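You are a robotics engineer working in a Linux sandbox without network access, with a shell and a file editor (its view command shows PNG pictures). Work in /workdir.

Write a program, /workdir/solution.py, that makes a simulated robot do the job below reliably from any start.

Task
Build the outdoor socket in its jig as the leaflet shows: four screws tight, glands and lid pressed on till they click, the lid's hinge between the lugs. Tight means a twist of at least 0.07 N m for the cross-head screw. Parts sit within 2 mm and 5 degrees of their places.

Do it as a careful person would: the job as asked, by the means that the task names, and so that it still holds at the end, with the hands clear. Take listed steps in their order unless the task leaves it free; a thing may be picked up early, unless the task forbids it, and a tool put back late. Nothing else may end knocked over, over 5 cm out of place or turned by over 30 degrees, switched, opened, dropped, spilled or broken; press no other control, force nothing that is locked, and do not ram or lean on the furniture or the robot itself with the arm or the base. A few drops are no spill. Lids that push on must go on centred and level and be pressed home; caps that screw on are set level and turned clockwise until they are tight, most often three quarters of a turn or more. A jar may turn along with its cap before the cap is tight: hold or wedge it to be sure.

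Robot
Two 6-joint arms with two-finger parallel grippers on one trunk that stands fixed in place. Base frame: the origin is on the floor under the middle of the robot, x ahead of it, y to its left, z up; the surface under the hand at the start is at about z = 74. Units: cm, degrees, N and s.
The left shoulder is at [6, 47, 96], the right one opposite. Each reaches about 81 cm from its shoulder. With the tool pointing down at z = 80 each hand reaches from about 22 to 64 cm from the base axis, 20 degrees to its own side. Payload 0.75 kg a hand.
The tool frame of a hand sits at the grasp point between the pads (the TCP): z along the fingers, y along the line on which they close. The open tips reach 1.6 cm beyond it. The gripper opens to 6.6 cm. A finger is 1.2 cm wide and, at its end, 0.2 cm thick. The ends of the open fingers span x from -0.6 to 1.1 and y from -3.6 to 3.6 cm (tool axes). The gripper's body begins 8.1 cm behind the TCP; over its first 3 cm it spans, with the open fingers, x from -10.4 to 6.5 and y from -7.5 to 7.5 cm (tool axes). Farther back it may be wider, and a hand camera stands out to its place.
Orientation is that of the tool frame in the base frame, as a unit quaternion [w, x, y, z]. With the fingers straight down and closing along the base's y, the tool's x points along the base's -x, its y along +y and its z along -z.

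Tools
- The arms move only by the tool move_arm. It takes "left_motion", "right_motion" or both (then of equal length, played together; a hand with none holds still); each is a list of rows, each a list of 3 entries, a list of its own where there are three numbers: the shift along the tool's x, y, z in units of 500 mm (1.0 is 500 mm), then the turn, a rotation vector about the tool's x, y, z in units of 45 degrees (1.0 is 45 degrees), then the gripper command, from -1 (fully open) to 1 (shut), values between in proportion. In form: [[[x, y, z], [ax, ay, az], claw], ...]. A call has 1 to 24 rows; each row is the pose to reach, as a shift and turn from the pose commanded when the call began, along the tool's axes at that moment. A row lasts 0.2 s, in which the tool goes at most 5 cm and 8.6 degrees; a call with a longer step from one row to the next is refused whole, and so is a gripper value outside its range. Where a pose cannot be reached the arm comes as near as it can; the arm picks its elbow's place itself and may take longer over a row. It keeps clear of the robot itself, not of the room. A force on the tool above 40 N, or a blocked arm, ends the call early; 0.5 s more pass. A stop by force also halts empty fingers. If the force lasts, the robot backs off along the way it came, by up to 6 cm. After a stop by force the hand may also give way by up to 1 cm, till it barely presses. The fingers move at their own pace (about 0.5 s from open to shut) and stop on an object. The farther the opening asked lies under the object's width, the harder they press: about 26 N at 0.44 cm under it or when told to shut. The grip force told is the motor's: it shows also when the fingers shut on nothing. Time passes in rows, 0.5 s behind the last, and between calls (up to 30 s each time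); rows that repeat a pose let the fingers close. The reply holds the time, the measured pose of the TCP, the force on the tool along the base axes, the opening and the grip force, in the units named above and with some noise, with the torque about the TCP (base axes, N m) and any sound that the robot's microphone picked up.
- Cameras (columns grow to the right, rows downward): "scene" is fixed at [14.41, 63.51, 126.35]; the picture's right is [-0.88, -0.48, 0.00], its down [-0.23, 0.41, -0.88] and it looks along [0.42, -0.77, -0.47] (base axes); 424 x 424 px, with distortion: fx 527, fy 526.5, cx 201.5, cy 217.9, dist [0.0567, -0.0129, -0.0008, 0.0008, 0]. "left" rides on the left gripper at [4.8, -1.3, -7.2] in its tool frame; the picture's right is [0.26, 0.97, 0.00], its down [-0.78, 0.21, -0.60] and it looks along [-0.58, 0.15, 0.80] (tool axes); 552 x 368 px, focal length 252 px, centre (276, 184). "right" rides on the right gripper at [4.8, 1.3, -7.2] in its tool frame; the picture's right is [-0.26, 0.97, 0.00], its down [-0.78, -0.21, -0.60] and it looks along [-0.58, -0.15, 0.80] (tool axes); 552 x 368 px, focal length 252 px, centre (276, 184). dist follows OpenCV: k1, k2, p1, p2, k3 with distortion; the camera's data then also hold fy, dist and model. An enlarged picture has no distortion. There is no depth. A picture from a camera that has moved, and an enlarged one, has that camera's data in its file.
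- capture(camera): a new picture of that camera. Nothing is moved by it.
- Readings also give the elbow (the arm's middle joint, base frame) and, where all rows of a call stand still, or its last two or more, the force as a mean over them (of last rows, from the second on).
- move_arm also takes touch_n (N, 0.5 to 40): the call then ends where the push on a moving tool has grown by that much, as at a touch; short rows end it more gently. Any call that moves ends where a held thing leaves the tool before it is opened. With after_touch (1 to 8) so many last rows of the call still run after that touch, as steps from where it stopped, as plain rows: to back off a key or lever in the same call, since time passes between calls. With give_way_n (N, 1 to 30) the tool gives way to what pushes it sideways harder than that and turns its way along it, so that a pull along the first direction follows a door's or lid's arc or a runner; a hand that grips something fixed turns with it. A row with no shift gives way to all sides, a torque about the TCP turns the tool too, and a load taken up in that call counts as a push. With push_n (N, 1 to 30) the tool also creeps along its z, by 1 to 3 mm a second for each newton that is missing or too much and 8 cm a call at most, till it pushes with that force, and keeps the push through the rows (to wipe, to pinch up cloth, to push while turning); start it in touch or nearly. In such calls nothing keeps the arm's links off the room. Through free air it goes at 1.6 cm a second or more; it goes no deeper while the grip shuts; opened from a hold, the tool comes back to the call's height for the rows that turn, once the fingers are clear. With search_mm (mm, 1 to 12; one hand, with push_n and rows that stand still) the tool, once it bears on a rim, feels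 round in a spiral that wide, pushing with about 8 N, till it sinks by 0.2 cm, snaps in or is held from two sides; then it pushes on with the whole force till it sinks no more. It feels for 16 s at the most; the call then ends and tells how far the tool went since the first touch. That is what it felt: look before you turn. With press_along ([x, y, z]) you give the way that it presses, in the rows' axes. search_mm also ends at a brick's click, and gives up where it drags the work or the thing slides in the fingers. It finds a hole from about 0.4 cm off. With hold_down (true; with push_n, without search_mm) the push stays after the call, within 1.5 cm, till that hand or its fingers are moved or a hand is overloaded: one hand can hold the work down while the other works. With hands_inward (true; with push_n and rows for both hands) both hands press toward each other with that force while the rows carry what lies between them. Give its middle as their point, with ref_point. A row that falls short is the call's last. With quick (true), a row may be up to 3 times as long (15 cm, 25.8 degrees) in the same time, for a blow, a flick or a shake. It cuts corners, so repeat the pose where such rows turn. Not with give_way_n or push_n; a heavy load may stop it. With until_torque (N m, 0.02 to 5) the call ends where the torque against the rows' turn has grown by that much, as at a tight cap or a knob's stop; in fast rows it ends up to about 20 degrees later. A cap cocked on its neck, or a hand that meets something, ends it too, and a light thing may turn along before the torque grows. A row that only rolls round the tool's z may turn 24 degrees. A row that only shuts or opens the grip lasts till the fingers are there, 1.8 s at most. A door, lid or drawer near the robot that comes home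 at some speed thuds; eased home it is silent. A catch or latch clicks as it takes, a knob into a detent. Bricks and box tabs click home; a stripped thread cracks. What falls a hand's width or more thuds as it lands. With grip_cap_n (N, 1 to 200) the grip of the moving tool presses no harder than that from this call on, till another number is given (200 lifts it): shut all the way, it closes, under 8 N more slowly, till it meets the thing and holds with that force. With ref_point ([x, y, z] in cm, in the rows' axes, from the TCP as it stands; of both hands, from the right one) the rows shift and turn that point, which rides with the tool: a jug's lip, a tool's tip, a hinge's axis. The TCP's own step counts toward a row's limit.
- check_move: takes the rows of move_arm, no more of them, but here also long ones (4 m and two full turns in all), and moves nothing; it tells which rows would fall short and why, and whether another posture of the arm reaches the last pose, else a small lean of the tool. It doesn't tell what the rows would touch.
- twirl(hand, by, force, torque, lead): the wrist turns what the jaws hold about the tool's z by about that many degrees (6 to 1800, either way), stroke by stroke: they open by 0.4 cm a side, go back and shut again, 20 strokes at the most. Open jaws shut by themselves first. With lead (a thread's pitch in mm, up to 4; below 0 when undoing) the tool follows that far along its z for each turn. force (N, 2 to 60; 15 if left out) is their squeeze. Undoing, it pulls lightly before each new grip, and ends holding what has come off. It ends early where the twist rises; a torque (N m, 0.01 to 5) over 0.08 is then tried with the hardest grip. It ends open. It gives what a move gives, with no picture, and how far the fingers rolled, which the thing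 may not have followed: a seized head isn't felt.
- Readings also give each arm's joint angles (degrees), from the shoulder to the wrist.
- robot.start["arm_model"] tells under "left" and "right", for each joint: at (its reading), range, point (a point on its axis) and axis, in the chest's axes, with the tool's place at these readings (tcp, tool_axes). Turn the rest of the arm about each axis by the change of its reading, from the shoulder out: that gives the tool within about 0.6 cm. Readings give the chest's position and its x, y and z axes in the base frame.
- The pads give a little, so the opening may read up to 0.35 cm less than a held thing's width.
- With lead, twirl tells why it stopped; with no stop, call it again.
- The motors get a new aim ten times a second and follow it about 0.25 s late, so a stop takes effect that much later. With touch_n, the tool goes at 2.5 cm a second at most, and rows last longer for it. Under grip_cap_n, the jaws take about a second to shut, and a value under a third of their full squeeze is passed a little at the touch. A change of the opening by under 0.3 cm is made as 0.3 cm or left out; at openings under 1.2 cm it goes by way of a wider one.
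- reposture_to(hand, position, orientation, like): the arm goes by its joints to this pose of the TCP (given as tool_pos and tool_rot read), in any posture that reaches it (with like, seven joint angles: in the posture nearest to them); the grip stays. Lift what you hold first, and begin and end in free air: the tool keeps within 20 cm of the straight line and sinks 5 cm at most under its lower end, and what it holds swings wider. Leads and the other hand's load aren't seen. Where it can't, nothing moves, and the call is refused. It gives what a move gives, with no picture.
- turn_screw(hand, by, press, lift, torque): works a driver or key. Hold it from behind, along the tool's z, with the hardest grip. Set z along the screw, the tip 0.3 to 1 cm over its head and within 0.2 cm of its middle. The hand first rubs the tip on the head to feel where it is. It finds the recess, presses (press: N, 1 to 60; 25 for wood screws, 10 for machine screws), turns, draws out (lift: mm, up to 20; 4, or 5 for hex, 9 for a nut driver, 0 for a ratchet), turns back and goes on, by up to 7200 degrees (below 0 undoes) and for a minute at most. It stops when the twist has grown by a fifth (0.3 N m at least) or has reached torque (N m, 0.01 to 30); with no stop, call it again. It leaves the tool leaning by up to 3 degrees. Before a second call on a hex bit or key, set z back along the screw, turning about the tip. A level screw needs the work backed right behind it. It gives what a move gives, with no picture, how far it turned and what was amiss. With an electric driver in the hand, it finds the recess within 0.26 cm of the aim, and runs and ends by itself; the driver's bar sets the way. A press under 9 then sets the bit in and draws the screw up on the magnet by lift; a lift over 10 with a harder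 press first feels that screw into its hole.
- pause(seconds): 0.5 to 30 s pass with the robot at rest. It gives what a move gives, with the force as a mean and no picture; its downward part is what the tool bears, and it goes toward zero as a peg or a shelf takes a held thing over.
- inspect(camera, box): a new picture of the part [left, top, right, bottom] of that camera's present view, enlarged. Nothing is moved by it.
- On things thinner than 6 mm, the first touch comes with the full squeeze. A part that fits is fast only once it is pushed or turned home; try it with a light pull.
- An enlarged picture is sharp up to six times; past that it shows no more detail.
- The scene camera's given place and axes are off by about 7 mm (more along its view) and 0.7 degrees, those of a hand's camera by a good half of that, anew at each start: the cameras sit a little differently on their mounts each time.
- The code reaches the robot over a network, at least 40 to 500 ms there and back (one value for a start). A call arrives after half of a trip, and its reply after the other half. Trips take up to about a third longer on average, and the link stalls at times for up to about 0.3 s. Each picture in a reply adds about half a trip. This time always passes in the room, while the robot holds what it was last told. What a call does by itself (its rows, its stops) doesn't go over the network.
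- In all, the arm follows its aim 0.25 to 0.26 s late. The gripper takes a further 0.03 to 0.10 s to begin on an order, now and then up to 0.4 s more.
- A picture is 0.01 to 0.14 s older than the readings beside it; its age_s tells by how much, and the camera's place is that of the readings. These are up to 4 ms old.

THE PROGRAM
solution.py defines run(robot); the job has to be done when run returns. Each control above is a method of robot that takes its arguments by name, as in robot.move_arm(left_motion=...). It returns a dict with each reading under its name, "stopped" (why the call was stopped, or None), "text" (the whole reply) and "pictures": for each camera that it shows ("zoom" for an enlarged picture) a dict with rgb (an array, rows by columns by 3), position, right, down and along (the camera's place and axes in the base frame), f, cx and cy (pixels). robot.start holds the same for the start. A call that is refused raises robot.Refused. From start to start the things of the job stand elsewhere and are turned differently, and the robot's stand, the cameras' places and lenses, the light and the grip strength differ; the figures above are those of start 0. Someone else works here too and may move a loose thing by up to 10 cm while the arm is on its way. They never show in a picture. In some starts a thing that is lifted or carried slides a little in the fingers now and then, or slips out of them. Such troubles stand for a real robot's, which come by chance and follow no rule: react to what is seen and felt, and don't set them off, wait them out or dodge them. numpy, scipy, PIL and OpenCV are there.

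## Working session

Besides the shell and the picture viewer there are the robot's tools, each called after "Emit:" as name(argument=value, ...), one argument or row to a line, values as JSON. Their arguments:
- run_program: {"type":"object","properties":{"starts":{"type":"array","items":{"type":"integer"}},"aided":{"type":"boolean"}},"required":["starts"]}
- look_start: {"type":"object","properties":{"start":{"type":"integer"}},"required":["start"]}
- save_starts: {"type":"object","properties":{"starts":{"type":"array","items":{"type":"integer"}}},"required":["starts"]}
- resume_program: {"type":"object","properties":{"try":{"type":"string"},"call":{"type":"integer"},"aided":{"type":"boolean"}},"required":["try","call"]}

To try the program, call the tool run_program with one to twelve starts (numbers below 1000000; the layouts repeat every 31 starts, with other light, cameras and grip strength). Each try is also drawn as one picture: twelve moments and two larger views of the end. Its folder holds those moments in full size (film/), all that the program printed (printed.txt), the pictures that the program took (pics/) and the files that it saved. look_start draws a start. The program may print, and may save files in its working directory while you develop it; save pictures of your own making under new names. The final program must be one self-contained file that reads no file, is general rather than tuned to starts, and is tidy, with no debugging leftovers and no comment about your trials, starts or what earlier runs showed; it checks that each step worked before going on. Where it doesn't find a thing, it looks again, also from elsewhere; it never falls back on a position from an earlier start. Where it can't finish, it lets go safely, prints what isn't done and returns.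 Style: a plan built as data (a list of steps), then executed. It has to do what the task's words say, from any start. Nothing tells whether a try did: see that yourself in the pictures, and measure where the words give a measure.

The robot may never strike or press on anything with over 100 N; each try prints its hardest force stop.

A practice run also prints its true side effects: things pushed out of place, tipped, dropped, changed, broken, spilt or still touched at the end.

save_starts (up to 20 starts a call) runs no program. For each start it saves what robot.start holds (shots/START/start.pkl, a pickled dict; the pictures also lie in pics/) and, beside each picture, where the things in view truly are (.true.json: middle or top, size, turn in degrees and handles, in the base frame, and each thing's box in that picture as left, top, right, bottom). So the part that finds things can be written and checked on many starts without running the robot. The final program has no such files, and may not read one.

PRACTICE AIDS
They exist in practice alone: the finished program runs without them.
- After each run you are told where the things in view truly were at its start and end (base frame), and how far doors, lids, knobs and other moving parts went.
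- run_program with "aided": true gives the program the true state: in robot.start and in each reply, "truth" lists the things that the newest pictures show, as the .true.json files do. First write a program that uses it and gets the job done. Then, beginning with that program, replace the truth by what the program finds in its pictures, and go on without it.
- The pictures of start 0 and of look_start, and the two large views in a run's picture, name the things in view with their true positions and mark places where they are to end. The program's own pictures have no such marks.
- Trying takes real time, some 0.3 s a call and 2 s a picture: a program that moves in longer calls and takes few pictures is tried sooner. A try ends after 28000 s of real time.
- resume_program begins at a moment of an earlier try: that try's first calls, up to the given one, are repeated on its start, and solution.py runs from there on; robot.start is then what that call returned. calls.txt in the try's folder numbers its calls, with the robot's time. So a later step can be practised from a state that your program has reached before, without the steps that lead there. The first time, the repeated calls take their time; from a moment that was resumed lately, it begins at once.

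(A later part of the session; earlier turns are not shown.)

```bash
cd /workdir; cat src/10_geom.py src/20_shape.py src/30_vision.py
```

```text
"""Builds the outdoor socket in its jig.

Lengths are in cm and angles in degrees.  Poses are 4x4 matrices.  Every part has a
frame that is parallel to the jig's once the part is in place: x toward the lugs,
y along the glands, z up.
"""
import contextlib
import copy
import functools
import itertools
import math

import cv2
import numpy as np
from scipy.spatial import ConvexHull, cKDTree
from scipy.spatial.transform import Rotation

inv = np.linalg.inv
norm = np.linalg.norm
X, Y, Z = np.eye(3)
TABLE = 74.0
BACK = 70.5          # the hands keep before this line, behind which the leaflet stands
TRUNK = (18.5, 83.5)  # how far the robot's own body comes forward, and up
CORNERS = [(-1, -1), (-1, 1), (1, 1), (1, -1)]


# ---------------------------------------------------------------- geometry

def rot(vector):
    """Rotation matrix of a rotation vector."""
    return cv2.Rodrigues(np.radians(np.asarray(vector, float)))[0]


def rotvec(R):
    return np.degrees(Rotation.from_matrix(R[:3, :3]).as_rotvec())


def pose(p=(0, 0, 0), R=None):
    T = np.eye(4)
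    T[:3, 3] = p
    if R is not None:
        T[:3, :3] = R[:3, :3]
    return T


def turned(vector):
    return pose(R=rot(vector))


def flat(x, y, z, yaw=0.0):
    return pose((x, y, z), rot(Z * yaw))


def apply(T, points):
    return np.asarray(points, float) @ T[:3, :3].T + T[:3, 3]


def unit(v):
    return v / np.maximum(norm(v, axis=-1, keepdims=True), 1e-12)


def wrap(angle, period=360.0):
    return (angle + period / 2) % period - period / 2


def yaw_of(T):
    return np.degrees(np.arctan2(T[1, 0] - T[0, 1], T[0, 0] + T[1, 1]))


def angle_between(a, b):
    return np.degrees(np.arctan2(norm(np.cross(a, b)), a @ b))


def swing(a, b):
    """The smallest rotation that takes direction a to direction b."""
    return rot(unit(np.cross(a, b)) * angle_between(a, b))


def levelled(T, z=None):
    return flat(T[0, 3], T[1, 3], T[2, 3] if z is None else z, yaw_of(T))


def twist(d):
    """Pose of a six-vector: shift, then rotation vector."""
    return pose(d[:3], rot(d[3:]))


def untwist(T):
    return np.r_[T[:3, 3], rotvec(T)]


def between(A, B, t):
    return A @ twist(untwist(inv(A) @ B) * t)


def pointing(yaw, lean):
    """Tool axes with the fingers down, leaning by `lean` toward the heading `yaw`."""
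    return rot(Z * yaw) @ rot(-Y * lean) @ np.diag([-1.0, 1.0, -1.0])


# ---------------------------------------------------------------- shapes

# Where two materials meet, the one that comes first here tells the edge's look:
# weights of log red, green and blue that give a higher sum on its side.
LOOKS = {
    'blue': (-0.7, 0.0, 0.7), 'red': (0.7, -0.7, 0.0), 'yellow': (0.3, 0.3, -0.6),
    'hole': (0.0, -0.3, -0.7), 'black': (-0.6, -0.4, 0.0), 'white': (-0.5, 0.0, 1.2),
    'bright': (0.0, 0.3, 0.7), 'slate': (-0.9, -0.2, 0.2), 'steel': (-0.7, 0.0, 1.1),
    'brown': (1.0, -3.0, 1.8), 'wood': (0.0, 0.0, 0.0), 'plain': (0.0, 0.0, 0.0),
}
MATERIAL = {name: i for i, name in enumerate(LOOKS)}
LOOK = np.array(list(LOOKS.values()), np.float32)


def ring(radius, n=32, at=(0, 0), phase=0.0):
    a = np.radians(phase + np.arange(n) * 360 / n)
    return np.c_[np.cos(a), np.sin(a)] * radius + at


def rounded(hx, hy, r=0.0, at=(0, 0), n=5):
    """Outline of a rectangle with round corners, anticlockwise."""
    out = []
    for k, (sx, sy) in enumerate([(1, 1), (-1, 1), (-1, -1), (1, -1)]):
        a = np.radians(90 * k + np.linspace(0, 90, n if r else 1))
        out.append(np.c_[sx * (hx - r) + r * np.cos(a), sy * (hy - r) + r * np.sin(a)])
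    return np.vstack(out) + at


def at_height(outline, z):
    return np.c_[outline, np.full(len(outline), z)]


def prism(outline, z0, z1):
    return np.vstack([at_height(outline, z0), at_height(outline, z1)])


def lathe(profile, n=32, at=(0, 0)):
    return np.vstack([at_height(ring(r, n, at), z) for r, z in profile])


def bevelled(hx, hy, z0, z1, r, at=(0, 0)):
    """A block with all of its edges rounded."""
    out = []
    for a in np.radians([0, 30, 60, 85]):
        cut, rise = r * (1 - np.cos(a)), r * (1 - np.sin(a))
        out.append(prism(rounded(hx - cut, hy - cut, r - cut, at, 4), z0 + rise, z1 - rise))
    return np.vstack(out)


class Solid:
    """A convex piece of a shape.  `show`: 0 only hides, 1 gives its outline, 2 creases too."""

    def __init__(self, points, material, show=2):
        hull = ConvexHull(points)
        self.points = hull.points[hull.vertices]
        self.material, self.show = MATERIAL[material], show
        eq = hull.equations
        self.planes = eq[np.unique(eq.round(5), axis=0, return_index=True)[1]]
        face, k = np.nonzero(hull.neighbors > np.arange(len(eq))[:, None])
        other = hull.neighbors[face, k]
        bend = np.sum(eq[face, :3] * eq[other, :3], 1)
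        keep = bend < 0.99999
        face, k, other = face[keep], k[keep], other[keep]
        self.a = hull.points[hull.simplices[face, (k + 1) % 3]]
        self.b = hull.points[hull.simplices[face, (k + 2) % 3]]
        self.faces = eq[face], eq[other]
        self.sharp = bend[keep] < 0.6

    def moved(self, T):
        return Solid(apply(T, self.points), list(LOOKS)[self.material], self.show)

    def edges(self, eye):
        """Ends of the edges that may show, a direction across each, and its being a crease."""
        one, two = (f[:, :3] @ eye + f[:, 3] > 0 for f in self.faces)
        crease = one & two & self.sharp & (self.show > 1)
        keep = ((one != two) | crease) & (self.show > 0)
        out = np.where(crease[:, None], self.faces[0][:, :3] - self.faces[1][:, :3],
                       self.faces[0][:, :3] + self.faces[1][:, :3])
        return self.a[keep], self.b[keep], out[keep], crease[keep]


class Mark:
    """A closed outline on a face.  With a depth it is a hole that one sees through."""

    def __init__(self, outline, z, material, frame=None, depth=0.0, inside=True):
        frame = np.eye(4) if frame is None else frame
        self.a = apply(frame, at_height(outline, z))
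        self.b = np.roll(self.a, -1, 0)
        self.up = frame[:3, 2]
        self.out = unit(np.cross(self.b - self.a, self.up))
        self.material, self.depth, self.inside = MATERIAL[material], depth, inside

    def moved(self, T):
        mark, R = copy.copy(self), T[:3, :3].T
        mark.a, mark.b, mark.up, mark.out = apply(T, self.a), apply(T, self.b), self.up @ R, self.out @ R
        return mark

    def edges(self, eye):
        """Ends of the edges, the direction away from the material, and how far each is sunk."""
        sight = unit(eye - self.a)
        rise = sight @ self.up
        far_wall = (np.sum(sight * self.out, 1) < 0) * self.depth
        keep = rise > 0.3
        if self.depth:
            centre = self.a.mean(0)
            shift = (sight / np.maximum(rise, 0.1)[:, None] - self.up) * self.depth
            moved = self.a + np.where(far_wall[:, None] > 0, shift, -shift)
            keep &= norm(moved - centre, axis=1) < norm(self.a - centre, axis=1)
        out = self.out if self.inside else -self.out
        return self.a[keep], self.b[keep], out[keep], far_wall[keep]


class Shape:
    """Convex solids and marks in one frame."""

    def __init__(self, solids, marks=()):
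        self.solids, self.marks = list(solids), list(marks)
        self.points = np.vstack([s.points for s in self.solids])
        self.low, self.high = self.points.min(0), self.points.max(0)
        self.centre = (self.low + self.high) / 2
        self.planes = np.vstack([s.planes for s in self.solids]).astype(np.float32)
        self.first = np.cumsum([0] + [len(s.planes) for s in self.solids])[:-1]
        self.materials = np.array([s.material for s in self.solids])
        for s in self.solids:
            for one, two in (s.faces, s.faces[::-1]):
                s.sharp &= self.distance((s.a + s.b) / 2 + 0.03 * one[:, :3] - 0.02 * two[:, :3]) > 0

    def cast(self, eye, rays):
        """For each ray eye + t * ray: the first t at which it hits, and the material there."""
        height = self.planes[:, :3] @ eye.astype(np.float32) + self.planes[:, 3]
        rate = self.planes[:, :3] @ rays.T.astype(np.float32)
        rate[rate == 0] = 1e-9
        t = -height[:, None] / rate
        enter = np.maximum.reduceat(np.where(rate < 0, t, -np.inf), self.first)
        leave = np.minimum.reduceat(np.where(rate > 0, t, np.inf), self.first)
        enter[(enter >= leave) | (enter < 0)] = np.inf
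        return enter.min(0), self.materials[enter.argmin(0)]

    def distance(self, points):
        """How far outside the points are (a lower bound near corners; below 0 inside)."""
        height = self.planes[:, :3] @ points.T.astype(np.float32) + self.planes[:, 3:]
        return np.maximum.reduceat(height, self.first).min(0)


# ---------------------------------------------------------------- vision

class Picture:
    """One picture, with the camera's pose as the robot reads it."""

    def __init__(self, data):
        self.rgb = data['rgb']
        self.f, self.centre = float(data['f']), np.array([data['cx'], data['cy']], float) - 0.5
        axes = np.c_[data['right'], data['down'], data['along']]
        self.T = pose(data['position'], Rotation.from_matrix(axes).as_matrix())
        self.size = np.array(self.rgb.shape[1::-1])
        self.smooth = cv2.GaussianBlur(self.rgb.astype(np.float32), (0, 0), 0.8)

    def pixels(self, points):
        """Pixels of points that are given in the camera's frame."""
        return points[..., :2] / np.maximum(points[..., 2:], 0.1) * self.f + self.centre

    def rays(self, pixels):
        d = (np.asarray(pixels, float) - self.centre) / self.f
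        return np.concatenate([d, np.ones_like(d[..., :1])], -1)

    def holds(self, pixels, margin=3):
        return np.all((pixels >= margin) & (pixels < self.size - 1 - margin), -1)

    def off_bench(self, pixels):
        """Which pixels show the room behind the bench, or its wood at so flat an angle that it glares."""
        d = unit(self.rays(pixels)) @ self.T[:3, :3].T
        far = self.T[0, 3] + d[:, 0] * (self.T[2, 3] - TABLE) / np.maximum(-d[:, 2], 0.01)
        return (d[:, 2] > -0.25) | (far > BACK)

    def colours(self, pixels):
        pixels = pixels.astype(np.float32)
        return cv2.remap(self.smooth, pixels[..., 0], pixels[..., 1], cv2.INTER_LINEAR,
                         borderMode=cv2.BORDER_REPLICATE)


def cast(scene, rays):
    """Depth, material and number of the shape that each ray of the camera meets."""
    depth = np.full(len(rays), np.inf)
    material = np.full(len(rays), MATERIAL['wood'])
    owner = np.full(len(rays), -1)
    for i, (shape, T) in enumerate(scene):
        back = inv(T)
        d, m = shape.cast(back[:3, 3], rays @ back[:3, :3].T)
        near = d < depth
        depth[near], material[near], owner[near] = d[near], m[near], i
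    return depth, material, owner


def along_edges(pic, T, a, b, spacing):
    """Evenly spaced points on the segments a-b, and the segment that each lies on."""
    length = norm(pic.pixels(apply(T, a)) - pic.pixels(apply(T, b)), axis=1)
    length = np.minimum(length, 1500) * (np.minimum(apply(T, a)[:, 2], apply(T, b)[:, 2]) > 1)
    ends = np.cumsum(length)
    s = np.arange(spacing / 2, ends[-1] if len(ends) else 0, spacing)
    i = np.searchsorted(ends, s)
    return b[i] + (a[i] - b[i]) * ((ends[i] - s) / length[i])[:, None], i


class Outline:
    """The edges that a shape at pose T (camera frame) shows among other shapes."""

    def __init__(self, pic, shape, T, others=(), spacing=4.0):
        eye = inv(T)[:3, 3]
        rows = [np.zeros((0, 14))]
        for piece in shape.solids + shape.marks:
            a, b, out, extra = piece.edges(eye)
            if len(a):
                sunk = extra[:, None] * piece.up if isinstance(piece, Mark) else np.zeros_like(a)
                kind = np.full(len(a), 2) if isinstance(piece, Mark) else extra
                rows.append(np.c_[a, b, out, sunk, kind, np.full(len(a), piece.material)])
        rows = np.vstack(rows)
        top, i = along_edges(pic, T, rows[:, 0:3], rows[:, 3:6], spacing)
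        seen = pic.holds(pic.pixels(apply(T, top)))
        top, rows = top[seen], rows[i[seen]]
        self.P, self.D = top - rows[:, 9:12], unit(rows[:, 3:6] - rows[:, 0:3])
        kind, material = rows[:, 12].astype(int), rows[:, 13].astype(int)
        u, n = self.project(pic, T)
        outward = pic.pixels(apply(T, self.P + 0.01 * rows[:, 6:9])) - u
        self.D[np.sum(outward * n, 1) < 0] *= -1
        n = self.project(pic, T)[1]
        C = apply(T, top)
        u, z, count = pic.pixels(C), C[:, 2], len(C)
        scene = [(shape, T)] + list(others)
        depth, met, owner = cast(scene, pic.rays(np.vstack([u - 1.2 * n, u + 1.2 * n])))
        d_in, d_out, m_in, m_out = depth[:count], depth[count:], met[:count], met[count:]
        slack = 0.03 + 5 * z / pic.f
        grazed = (owner[:count] == 0) & (kind == 0) & (m_in == material)
        free = np.minimum(d_in + 3 * grazed, d_out) > z - slack
        own = (d_in < z + 6 * slack) & (owner[:count] == 0)
        m_in = np.where(kind == 2, material, m_in)
        differs = (m_in != m_out) | (kind == 2)
        mine = (m_in <= m_out) | (kind == 2)
        known = differs & ~(np.isinf(d_out) & pic.off_bench(u) & (kind != 2))
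        self.look = np.where(mine[:, None], LOOK[m_in], -LOOK[m_out]) * known[:, None]
        keep = free & ((kind == 2) | own & (differs | (kind == 1) | (d_out > z + 0.25 + slack)))
        dark = (MATERIAL['black'], MATERIAL['slate'])
        keep &= ~(np.isin(m_in, dark) & np.isin(m_out, dark) & (kind != 2))
        keep &= ~((kind == 1) & (m_in != material))
        if others:
            wide = cast(others, pic.rays(np.vstack([u - 5 * n, u + 5 * n])))[0].reshape(2, -1)
            keep &= wide.min(0) > z - 0.6
        self.P, self.D, self.look = self.P[keep], self.D[keep], self.look[keep]
        self.signed = self.look.any(1)

    def project(self, pic, T):
        """Pixels of the points, and the edges' outward normals there."""
        u = pic.pixels(apply(T, self.P))
        t = unit(pic.pixels(apply(T, self.P + 0.01 * self.D)) - u)
        return u, np.c_[t[:, 1], -t[:, 0]]

    def slopes(self, pic, T, pivot):
        """How far each point moves along its normal per cm and per degree about the pivot."""
        u, n = self.project(pic, T)
        C = apply(T, self.P)
        g = np.c_[n, -np.sum(n * C[:, :2], 1) / C[:, 2]] * (pic.f / C[:, 2:])
        g = g @ T[:3, :3]
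        return np.c_[g, np.radians(np.cross(self.P - pivot, g))]

    def search(self, pic, T, reach):
        """Edges of the picture across each point: their offsets and how well they suit."""
        u, n = self.project(pic, T)
        s = np.arange(-reach - 3, reach + 4)
        t = np.c_[-n[:, 1], n[:, 0]]
        line = u[:, None] + s[:, None] * n[:, None]
        c = sum(pic.colours(line + k * t[:, None]) for k in (-1.5, 0, 1.5)) / 3
        step = np.log(c[:, :-4] + 10) - np.log(c[:, 4:] + 10)
        slope = c[:, 1:-3] - c[:, 3:-1]
        plain = np.where(self.signed[:, None], 0.25, 0.6) * norm(step, axis=2) / 1.7
        suits = np.einsum('nsk,nk->ns', step, self.look)
        suits = np.where(self.signed[:, None], np.maximum(suits, plain * 0.6), plain)
        g = norm(slope, axis=2)
        left, mid, right = g[:, :-2], g[:, 1:-1], g[:, 2:]
        peak = (mid >= left) & (mid > right)
        offset = s[3:-3] + np.where(peak, 0.5 * (left - right) / np.minimum(left - 2 * mid + right, -1e-6), 0)
        suits = suits[:, 1:-1] ** 2
        return u, n, offset, peak * suits / (suits + 0.15 ** 2) * pic.holds(line[:, 3:-3], 1)


class Fit:
    """A pose in the camera's frame, with the share of the outline that the picture bears out."""

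    def __init__(self, T, score=0.0, count=0, info=None, evidence=-np.inf):
        self.T, self.score, self.count, self.shown, self.evidence = T, score, count, 1.0, evidence
        self.info = np.zeros((6, 6)) if info is None else info


def spread(across, up, tilt, yaw):
    """Prior weights for a pose that is known to so many cm and degrees in its own axes."""
    return np.diag(1 / np.array([across, across, up, tilt, tilt, yaw], float) ** 2)


def refine(pic, shape, T, others=(), prior=None, mean=None, widths=(5, 2.5, 1.2, 0.8), spacing=4.0):
    """Moves a pose till the shape's outline lies on the picture's edges."""
    prior = spread(1, 1, 5, 8) if prior is None else prior
    mean = T if mean is None else mean
    fit = Fit(T)
    blur = np.hypot(0.4, 0.008 * pic.f / max(apply(T, shape.centre)[2], 3))
    for width in widths:
        outline = Outline(pic, shape, T, others, spacing)
        if len(outline.P) < 8:
            return Fit(T)
        trust = 60 / (60 + len(outline.P) * spacing / 4) / (blur + 0.3 * width) ** 2
        for _ in range(2):
            _, _, offset, weight = outline.search(pic, T, int(2.5 * width + 2))
            J = outline.slopes(pic, T, np.zeros(3))
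            away, d = untwist(inv(mean) @ T), np.zeros(6)
            for _ in range(6):
                near = weight * np.exp(-0.5 * ((offset - (J @ d)[:, None]) / width) ** 2)
                total = near.sum(1)
                w = trust * total / (total + 0.25)
                aim = np.sum(near * offset, 1) / np.maximum(total, 1e-9)
                info = (J.T * w) @ J
                d = np.linalg.solve(info + prior, (J.T * w) @ aim - prior @ away)
            T = T @ twist(d)
        share, borne = np.where(outline.signed, 1.0, 0.3), np.minimum(near.max(1) * 1.3, 1)
        fit = Fit(T, float(borne @ share / share.sum()), len(J), info, np.sum(borne - 0.35))
    return fit


def sweep(pic, shape, guesses, reach, others=(), grain=2.0, keep=1):
    """Slides each guessed pose across the picture, shrunk by `grain`, by up to `reach` pixels.

    Gives the best ones, each as it looks there and as it was turned in the guess.
    """
    small = cv2.resize(pic.smooth, None, fx=1 / grain, fy=1 / grain, interpolation=cv2.INTER_AREA)
    small = cv2.GaussianBlur(np.log(small + 10), (0, 0), 0.8)
    gx, gy = (cv2.Sobel(small, cv2.CV_32F, *d) / 3 for d in ((1, 0), (0, 1)))
    k = int(np.ceil(reach / grain))
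    maps, found = {}, []

    def response(look, sector):
        if (look, sector) not in maps:
            a = sector * np.pi / 8
            g = -(gx * np.cos(a) + gy * np.sin(a)), gx * np.sin(a) - gy * np.cos(a)
            across, along = (v @ np.float32(look) if any(look) else norm(v, axis=2) * 0.35 for v in g)
            v = np.maximum(across - 0.8 * np.abs(along), 0) ** 2
            maps[look, sector] = np.pad(v / (v + 0.12 ** 2), k + 1)
        return maps[look, sector]

    for T in guesses:
        outline = Outline(pic, shape, T, others, 3.0 * grain)
        if len(outline.P) < 8:
            continue
        u, n = outline.project(pic, T)
        u = np.clip((u + 0.5) / grain, 0, np.array(small.shape[1::-1]) - 1).astype(int) + 1
        sectors = np.round(np.arctan2(n[:, 1], n[:, 0]) * 8 / np.pi).astype(int) % 16
        share = np.where(outline.signed, 1.0, 0.3)
        total = np.zeros((2 * k + 1, 2 * k + 1), np.float32)
        for (i, j), look, sector, w in zip(u, outline.look.tolist(), sectors, share):
            total += w * response(tuple(look), sector)[j:j + 2 * k + 1, i:i + 2 * k + 1]
        j, i = np.unravel_index(total.argmax(), total.shape)
        centre = apply(T, shape.centre)
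        ray = pic.rays(pic.pixels(centre) + np.array([i - k, j - k]) * grain)
        slid = pose(R=swing(centre, ray)) @ T
        found.append((total[j, i] / (share.sum() + 5), slid, pose(slid[:3, 3], T)))
    return [f[1:] for f in sorted(found, key=lambda f: -f[0])[:keep]]
```

```bash
cd /workdir; cat src/40_parts.py src/50_arm.py
```

```text
# ---------------------------------------------------------------- the things

HOLE = 2.29          # the screw holes lie this far off both axes
BOX_HEIGHT = 5.0
FLANGE = 5.6         # height of the insert's flange over the plate
GLAND_HEIGHT = 1.92  # of the gland holes' middle in the box
BORE_DEPTH = 6.4     # how deep the driver's bit stands in the tool block
PLATE = 75.4         # height of the jig's plate
GLAND_PLACES = [(2.05, y, 0) for y in (-3.5, 3.72)]                  # on the stand
SCREW_PLACES = [(-2.19, y, 0.9) for y in (5.5, 1.9, -1.7, -5.3)]


def make_jig():
    inner, outer, leg, top = 3.075, 3.83, 1.905, 5.61
    solids = [Solid(bevelled(6.16, 6.16, TABLE - PLATE - 0.1, 0, 0.15), 'slate', 1)]
    section = [(inner, 0), (outer, 0), (outer, top), (inner + 0.24, top), (inner, top - 0.52)]
    for sx, sy in CORNERS:
        bolt = lathe([(0.465, 0), (0.38, 0.09), (0.14, 0.15)], 16, (sx * 5.14, sy * 5.14))
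        wall = np.array([(a, b, z) for a, z in section for b in (leg, a)])
        solids += [Solid(bolt, 'bright', 1), Solid(wall * (sx, sy, 1), 'steel'),
                   Solid(wall[:, [1, 0, 2]] * (sx, sy, 1), 'steel')]
    return Shape(solids)


def make_box():
    inner, outline = 2.705, rounded(3, 3, 0.55)
    solids, marks, mouth = [Solid(prism(outline, 0, 0.3), 'white', 1)], [], []
    wall = np.vstack([outline[outline[:, 0] >= np.abs(outline[:, 1]) - 1e-6], [(inner, inner), (inner, -inner)]])
    arc = ring(0.44, 16, (HOLE, HOLE))[12:7:-1]
    boss = np.vstack([[(inner, HOLE - 0.44)], arc, [(HOLE - 0.44, inner)]])
    for k in range(4):
        F = turned(Z * 90 * k)
        solids.append(Solid(apply(F, prism(wall, 0, BOX_HEIGHT)), 'white', 1))
        solids.append(Solid(apply(F, prism(np.vstack([boss, [(inner, inner)]]), 0, BOX_HEIGHT)), 'white', 0))
        marks.append(Mark(ring(0.2, 16, (HOLE, HOLE)), BOX_HEIGHT, 'hole', F))
        mouth.append(boss @ F[:2, :2].T)
    marks += [Mark(np.vstack(mouth), BOX_HEIGHT, 'hole'), Mark(rounded(1.78, 0.88), 0.56, 'plain')]
    for side in (-1, 1):
        F = pose(Z * GLAND_HEIGHT, rot(X * 90 * side))
        marks += [Mark(ring(0.97, 24), 3, 'plain', F), Mark(ring(0.97, 24), -inner, 'plain', F)]
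    return Shape(solids, marks)


def make_strip():
    marks = [Mark(ring(0.25, 16, (1.11 * i, 0.41 * j)), 1.4, 'hole') for i in (-1, 0, 1) for j in (-1, 1)]
    marks += [Mark(ring(0.22, 16, (1.11 * i, 0)), 0.8, 'hole', pose(Z * 0.56, rot(X * 90 * j)))
              for i in (-1, 0, 1) for j in (-1, 1)]
    return Shape([Solid(bevelled(1.7, 0.8, 0, 1.4, 0.12), 'white', 1)], marks)


def make_gasket():
    holes = [ring(2.6, 48)] + [ring(0.287, 16, (HOLE * sx, HOLE * sy)) for sx, sy in CORNERS]
    return Shape([Solid(prism(rounded(3, 3, 0.59), 0, 0.2), 'black', 1)],
                 [Mark(h, 0.2, 'black', depth=0.2, inside=False) for h in holes])


def make_insert():
    """Its origin lies on the underside of the flange."""
    solids = [Solid(prism(rounded(3, 3, 0.6), 0, 0.4), 'blue'), Solid(lathe([(2.31, 0.4), (2.31, 1.11)], 48), 'blue'),
              Solid(lathe([(2.0, -2.9), (2.0, 0)], 12), 'black', 0)]
    solids += [Solid(bevelled(0.4, 0.16, 0.3, 1.5, 0.1, (2.8, 1.2 * s)), 'blue', 1) for s in (-1, 1)]
    return Shape(solids, [Mark(ring(0.24, 16, (HOLE * sx, HOLE * sy)), 0.4, 'blue', inside=False) for sx, sy in CORNERS])


def make_lid():
    return Shape([Solid(lathe([(2.65, 0), (2.65, 0.8), (2.605, 0.905), (2.5, 0.95)], 48), 'blue', 1),
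                  Solid(bevelled(0.42, 0.91, 0.37, 1.15, 0.12, (2.72, 0)), 'blue', 1),
                  Solid(bevelled(0.6, 0.87, 0.3, 0.74, 0.05, (-2.58, 0)), 'blue', 1)])


def make_gland():
    """Its origin lies on its shoulder; the thread points down."""
    flange = np.vstack([ring(1.18, 6, phase=a) for a in (-9, 9)])
    return Shape([Solid(lathe([(1.115, 0.44), (1.115, 0.85), (0.93, 1.145), (0.58, 1.345), (0.41, 1.4)]), 'white', 1),
                  Solid(prism(flange, 0, 0.44), 'white', 1), Solid(lathe([(0.95, -0.9), (0.95, 0)], 24), 'white', 1)],
                 [Mark(ring(0.32, 20), 1.4, 'plain', depth=depth) for depth in (0, 2.3)])


def make_screw():
    """Its origin lies on top of its head, whose side is a mirror and gives no outline."""
    return Shape([Solid(lathe([(0.46, -0.37), (0.46, -0.12), (0.366, 0)], 24), 'plain', 0),
                  Solid(lathe([(0.2, -1.98), (0.253, -1.93), (0.253, -0.37)], 24), 'bright', 1)],
                 [Mark(ring(0.366), 0, 'bright'), Mark(ring(0.285), 0, 'bright', inside=False)])


def make_driver():
    """Its origin is the tip of its bit."""
    solids = [Solid(bevelled(2.1, 2.06, 11.41, 22, 0.57), 'blue', 1),
              Solid(lathe([(0.7, 8.6), (1.49, 9.68), (1.49, 11.4)], 24), 'black', 1),
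              Solid(bevelled(1.57, 0.394, 10.11, 11.0, 0.1, (-1.57, 0)), 'red', 1),
              Solid(lathe([(0.08, 0), (0.29, 0.72), (0.29, 2.1)], 24), 'black', 1),
              Solid(lathe([(0.34, 2.1), (0.34, 8.6)], 24), 'black', 1)]
    return Shape(solids, [Mark(rounded(1.5, 3.09), 2.1, 'black', pose(Z * 15.9, rot(X * 90 * s))) for s in (-1, 1)])


def make_block():
    """The tool block with the hand driver in it, about the hole for the electric one."""
    handle = lathe([(1.0, 2.9), (1.48, 8.7), (1.5, 11.3), (1.1, 12.6)], 24, (0, -8.15))
    return Shape([Solid(prism(rounded(3.5, 9.5, 0, (0, -4.2)), -7, 0), 'wood', 0), Solid(handle, 'yellow', 1)],
                 [Mark(ring(0.55, 24), 0, 'hole')])


@functools.lru_cache(maxsize=8)
def make_fingers(opening):
    """The fingers in the tool's frame.  Only their straight front part gives an outline."""
    solids = []
    for s in (-1, 1):
        def section(back):
            return [(x, s * (opening / 2 + y), 1.6 - back) for x in (-0.11 - 0.36 * back, 0.86 + 0.205 * back)
                    for y in (0.1 * back, 0.23 + 0.432 * back)]
        root = [(x, s * (opening / 2 + y), z) for x, z in ((-2.7, -4.3), (2.9, -3.7), (2.9, -4.8), (2.1, -6.8), (-2.1, -6.8))
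                for y in (0.6, 2.7)]
        solids += [Solid(section(0) + section(3.6), 'black', 1), Solid(section(3.5) + root, 'black', 0)]
    return Shape(solids)


JIG, BOX, STRIP, GASKET, INSERT, LID = make_jig(), make_box(), make_strip(), make_gasket(), make_insert(), make_lid()
GLAND, SCREW, DRIVER, BLOCK = make_gland(), make_screw(), make_driver(), make_block()
BORE = Shape([Solid(prism(ring(0.55), -0.1, 0), 'wood', 0)], BLOCK.marks)
STAND = Shape([Solid(prism(rounded(4.5, 8.5), -1.3, 0), 'brown', 1)])
REST = Shape([Solid(prism(rounded(4, 2), -1.3, -1.0), 'wood', 0)] +
             [Solid(prism(rounded(0.4, 1.9, 0, (x, 0)), -1.0, 0), 'wood', 0) for x in (-2.7, 2.7)])

# ---------------------------------------------------------------- the arms

class Trouble(Exception):
    """A step did not go as it should."""


class Slipped(Trouble):
    """What the hand held has left it."""


OPEN = 6.6
TIP = np.array([0.375, 0, 1.6])          # between the fingers' ends, in the tool's frame
TOOL_AXES = np.array([[0.0, 0, 1], [0, 1, 0], [-1, 0, 0]])
# Joints: heading, upper arm's pitch, elbow's bend, forearm's roll, wrist's pitch, wrist's roll.
JOINT_LOW = np.array([-170, -175, 12, -175, -100, -175.0])
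JOINT_HIGH = np.array([170, -9.5, 140, 175, 121, 175.0])
EASY = np.array([0, -60, 60, 0, 60, 0.0])
FRICTION = np.array([0.35, 0.72, 0.5, 0.15, 0.2, 0.25])      # half of each joint's dead band
SAG = np.array([0, 0.65, -0.25, 0, 0.35, 0])                 # where each rests, from its aim
STIFFNESS = np.array([125.0, 440, 390, 100, 200, 60])        # N cm per degree


def about(axis, angle):
    c, s = math.cos(math.radians(angle)), math.sin(math.radians(angle))
    return np.array([[[1, 0, 0], [0, c, -s], [0, s, c]], [[c, 0, s], [0, 1, 0], [-s, 0, c]],
                     [[c, -s, 0], [s, c, 0], [0, 0, 1]]][axis])


class Arm:
    """One arm, steered by its joints so that their friction and softness can be made up for.

    The hand truly lies a little off the pose that the motors read: `shift` and `tilt` hold the
    difference, as last seen through its camera.
    """

    def __init__(self, robot, side):
        self.robot, self.side = robot, side
        self.sign = 1 if side == 'right' else -1
        model = robot.start['arm_model'][side]
        points = np.array(model['point'])
        self.shoulder = points[1] + robot.start['chest position']
        self.upper, self.fore = norm(points[3] - points[1]), norm(points[5] - points[3])
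        self.hand = norm(model['tcp'] - points[5])
        self.shift, self.tilt = np.zeros(3), np.eye(3)
        self.lens = self.camera = None
        self.held = self.grip = self.grasped = None
        self.heard = ''
        self.read(robot.start)
        self.aim, self.claw = self.q.copy(), -1.0
        self.sag, self.way = SAG.copy(), np.zeros(6)
        self.sighted = self.q + 100

    # ---- kinematics

    def read(self, reply):
        w, x, y, z = reply[self.side + '_tool_rot']
        self.reading = pose(reply[self.side + '_tool_pos'], Rotation.from_quat([x, y, z, w]).as_matrix())
        wrist = np.array(reply[self.side + '_joint angles'][4:]) * (self.sign, 1, self.sign)
        self.q = min(self.postures(self.reading), key=lambda q: np.abs(wrap(q[3:] - wrist)).sum())
        self.width = reply[self.side + '_grip_width']
        self.force = np.array(reply.get(self.side + '_mean force', reply[self.side + '_wrist_force']))

    def true(self, reading):
        return pose(reading[:3, 3] + self.shift, self.tilt @ reading[:3, :3])

    @property
    def T(self):
        return self.true(self.reading)

    def links(self, q):
        """The tool's pose as it would be read, and a point on each joint's axis with the axis."""
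        base = about(2, q[0])
        elbow = self.shoulder + base @ about(1, q[1])[:, 0] * self.upper
        fore = base @ about(1, q[1] + q[2])
        wrist = elbow + fore[:, 0] * self.fore
        rolled = fore @ about(0, q[3])
        hand = rolled @ about(1, q[4]) @ about(0, q[5])
        points = np.array([self.shoulder, self.shoulder, elbow, wrist, wrist, wrist])
        axes = np.array([Z, base[:, 1], base[:, 1], fore[:, 0], rolled[:, 1], hand[:, 0]])
        return pose(wrist + hand[:, 0] * self.hand, hand @ TOOL_AXES), points, axes

    def tool(self, q):
        return self.true(self.links(q)[0])

    def postures(self, reading):
        """The two sets of joint angles that give a reading, whether the joints allow them or not."""
        x, y, z = reading[:3, 3] - reading[:3, 2] * self.hand - self.shoulder
        c = (x * x + y * y + z * z - self.upper ** 2 - self.fore ** 2) / (2 * self.upper * self.fore)
        bend = math.acos(min(max(c, -1), 1))
        pitch = -math.atan2(z, math.hypot(x, y)) - math.atan2(
            self.fore * math.sin(bend), self.upper + self.fore * math.cos(bend))
        arm = [math.degrees(a) for a in (math.atan2(y, x), pitch, bend)]
        W = (about(2, arm[0]) @ about(1, arm[1] + arm[2])).T @ reading[:3, :3] @ TOOL_AXES.T
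        a, b, c = np.degrees([math.atan2(W[1, 0], -W[2, 0]), math.acos(min(max(W[0, 0], -1), 1)),
                              math.atan2(W[0, 1], W[0, 2])])
        return np.array([arm + [a, b, c], arm + [wrap(a + 180), -b, wrap(c + 180)]])

    def solve(self, T, near=EASY, spare=0.0):
        """Joint angles for a tool pose, the wrist as near to `near` as may be; None if there are none."""
        both = self.postures(pose(T[:3, 3] - self.shift, self.tilt.T @ T[:3, :3]))
        spare = spare * np.array([1, 1, 2, 2, 1, 2])
        both = both[np.all((both > JOINT_LOW + spare) & (both < JOINT_HIGH - spare), 1)]
        return min(both, key=lambda q: np.abs(q - near)[3:] @ (1, 1, 0.3), default=None)

    def line(self, T, step=1.0, q=None):
        """Joint angles along the straight way to a pose."""
        path = [self.q if q is None else q]
        start = self.tool(path[0])
        d = untwist(inv(start) @ T)
        count = int(np.ceil(max(norm(d[:3]) / step, norm(d[3:]) / (3 * step), 1e-3)))
        for k in range(1, count + 1):
            path.append(self.solve(start @ twist(d * k / count), path[-1]))
            if path[-1] is None or np.abs(path[-1] - path[-2]).max() > 40:
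                raise Trouble('the %s arm cannot go straight to where it should' % self.side)
        return path[1:]

    def give(self, q, force, point):
        """How far the joints yield to a force that the tool exerts at a point of its frame."""
        T, points, axes = self.links(q)
        return np.sum(axes * np.cross(apply(T, point) - points, force), 1) / STIFFNESS

    @staticmethod
    def apart(a, b):
        return np.abs(a - b) @ (1, 1, 0.6, 0.3, 0.3, 0.2)

    def doubt(self):
        """By how many cm and degrees the hand's pose may be off, from how it has moved since it was corrected."""
        moved = self.apart(self.q, self.sighted)
        return min(0.05 + 0.015 * moved, 1.0), min(0.3 + 0.03 * moved, 3.0)

    def off(self, T, point=TIP):
        """From where a point of the tool would be at pose T to where it is."""
        return apply(self.T, point) - apply(T, point)

    # ---- moves

    def rows(self, aims):
        start = inv(self.links(self.aim)[0])
        steps = [untwist(start @ self.links(q)[0]) for q in aims]
        for last, d in zip(steps, steps[1:]):
            d[3:] = min(d[3:], d[3:] - 360 * unit(d[3:]), key=lambda turn: norm(turn - last[3:]))
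        return {self.side + '_motion': [[(d[:3] / 50).tolist(), (d[3:] / 45).tolist(), float(self.claw)]
                                        for d in steps]}

    def allowed(self, aims):
        """Whether the robot lets the arm through these joint angles."""
        return 'short' not in self.robot.check_move(**self.rows(aims))['text']

    def send(self, aims, rest=1, **options):
        """Has the motors run through these joint angles.  Tells why they stopped early, if so."""
        path = [self.aim]
        for q in aims:
            for pieces in itertools.count(1):
                piece = [path[-1] + (q - path[-1]) * k / pieces for k in range(pieces + 1)]
                tools = [self.links(p)[0] for p in piece]
                steps = np.array([untwist(inv(a) @ b) for a, b in zip(tools, tools[1:])])
                if norm(steps[:, :3], axis=1).max() < 4.5 and norm(steps[:, 3:], axis=1).max() < 8:
                    break
            path += piece[1:]
        path = path[1:] + path[-1:] * rest
        for part in np.array_split(path, (len(path) + 23) // 24):
            reply = self.robot.move_arm(**self.rows(part), **options)
            self.read(reply)
            self.aim = part[-1].copy()
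            self.heard += reply['text']
            if reply['stopped']:
                self.aim = self.q.copy()
            if self.held and self.width < max(self.grasped - 0.6, self.grasped / 2):
                lost, self.held = self.held, None
                lost.T = None
                raise Slipped('the %s slipped out of the fingers' % lost.name)
            if reply['stopped']:
                return reply['stopped']
            if 'out of reach' in reply['text']:
                self.reset()
                raise Trouble('the %s arm fell short of a pose' % self.side)
        return None

    def reset(self):
        """Makes the pose that is commanded the one that is read."""
        x, y, z, w = Rotation.from_matrix(self.reading[:3, :3]).as_quat()
        self.aim = self.q.copy()
        with contextlib.suppress(self.robot.Refused):
            self.read(self.robot.reposture_to(hand=self.side, position=self.reading[:3, 3].tolist(),
                                              orientation=[w, x, y, z]))

    def follow(self, path, learn=0.6, rest=1, **options):
        """Runs the joints along a path, each aimed ahead by its friction and its sag."""
        start, last, aims = self.q, self.q, []
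        way = np.where(np.abs(path[-1] - start) > 0.05, np.sign(path[-1] - start), 0)
        for k, q in enumerate(path):
            moving = np.abs(q - last) > 0.25
            way = np.where(moving, np.sign(q - last), way)
            last = np.where(moving, q, last)
            aims += [p + way * FRICTION - self.sag for p in ([start, q] if k == 0 else [q])]
        stopped = self.send(aims, rest, **options)
        if not stopped:
            moved = np.abs(np.array(path) - start).max(0) > 0.3
            self.sag += learn * np.clip(self.q - path[-1], -1.5, 1.5) * moved
        self.way = way
        return stopped

    def go(self, T, step=1.0, **options):
        return self.follow(self.line(T, step), **options)

    def settle(self, T, way=-Z, point=TIP, within=0.08, depth=0.2, tries=6):
        """Comes to rest at T with every joint last turned as it will turn when going on along `way`.

        Tells whether a point of the tool got to `within` of its place across that way, and to `depth` along it.
        """
        q = self.line(T)[-1]
        back = self.line(pose(-way * 0.7) @ T, q=q)[-1] - q
        back = np.where(back < 0, -1, 1) * np.maximum(np.abs(back), 0.4)
        for attempt in range(tries):
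            lead = self.line(self.tool(q + back))
            stopped = self.follow(lead + [q + back * k for k in (1, 0.65, 0.35, 0.15, 0)], learn=max(0.8 / (1 + attempt / 2), 0.3), rest=2)
            if stopped:
                raise Trouble('the %s arm was stopped: %s' % (self.side, stopped))
            if self.near(T, way, point, within, depth):
                return True
        return False

    def near(self, T, way, point, within, depth):
        off = self.off(T, point)
        return norm(np.cross(off, way)) < within and abs(off @ way) < depth

    def feel(self, T, way, beyond, point=TIP, force=3.0, step=0.2):
        """Goes on along `way` to T and `beyond`, in steps, till it meets that force.  Gives how far short of T it is."""
        short, free = -self.off(T, point) @ way, self.force
        for left in np.arange(short - step, -beyond - step, -step):
            q = self.line(pose(-way * left) @ T)[-1]
            self.way = np.where(np.abs(q - self.q) > 0.5, np.sign(q - self.q), self.way)
            stopped = self.send([q + self.way * FRICTION - self.sag], rest=2)
            short = -self.off(T, point) @ way
            print('   feel left %.2f short %.2f' % (left, short), self.off(T, point).round(2), (self.force - free).round(1))  # DEV
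            if stopped or (free - self.force) @ way > force or short - left > 0.6 + force / 12:
                break
        return short

    def push(self, forces, point=TIP, T=None, rest=3):
        """Exerts these forces in turn at a point of the tool, which stays at T or where it is."""
        q = self.q if T is None else self.line(T)[-1]
        loads = [self.give(q, force, point) for force in forces]
        return self.send([q - self.sag + d + np.clip(2 * d, -0.7 * FRICTION, 0.7 * FRICTION) for d in loads], rest)

    def jaws(self, opening, squeeze=200):
        """Sets the opening; 0 shuts the fingers with at most that force."""
        self.claw = float(np.clip(1 - 2 * opening / OPEN, -1, 1))
        for _ in range(4):
            before = self.width
            self.send([self.aim], rest=4, grip_cap_n=squeeze)
            if abs(self.width - opening) < 0.15 or abs(self.width - before) < 0.05:
                break
```

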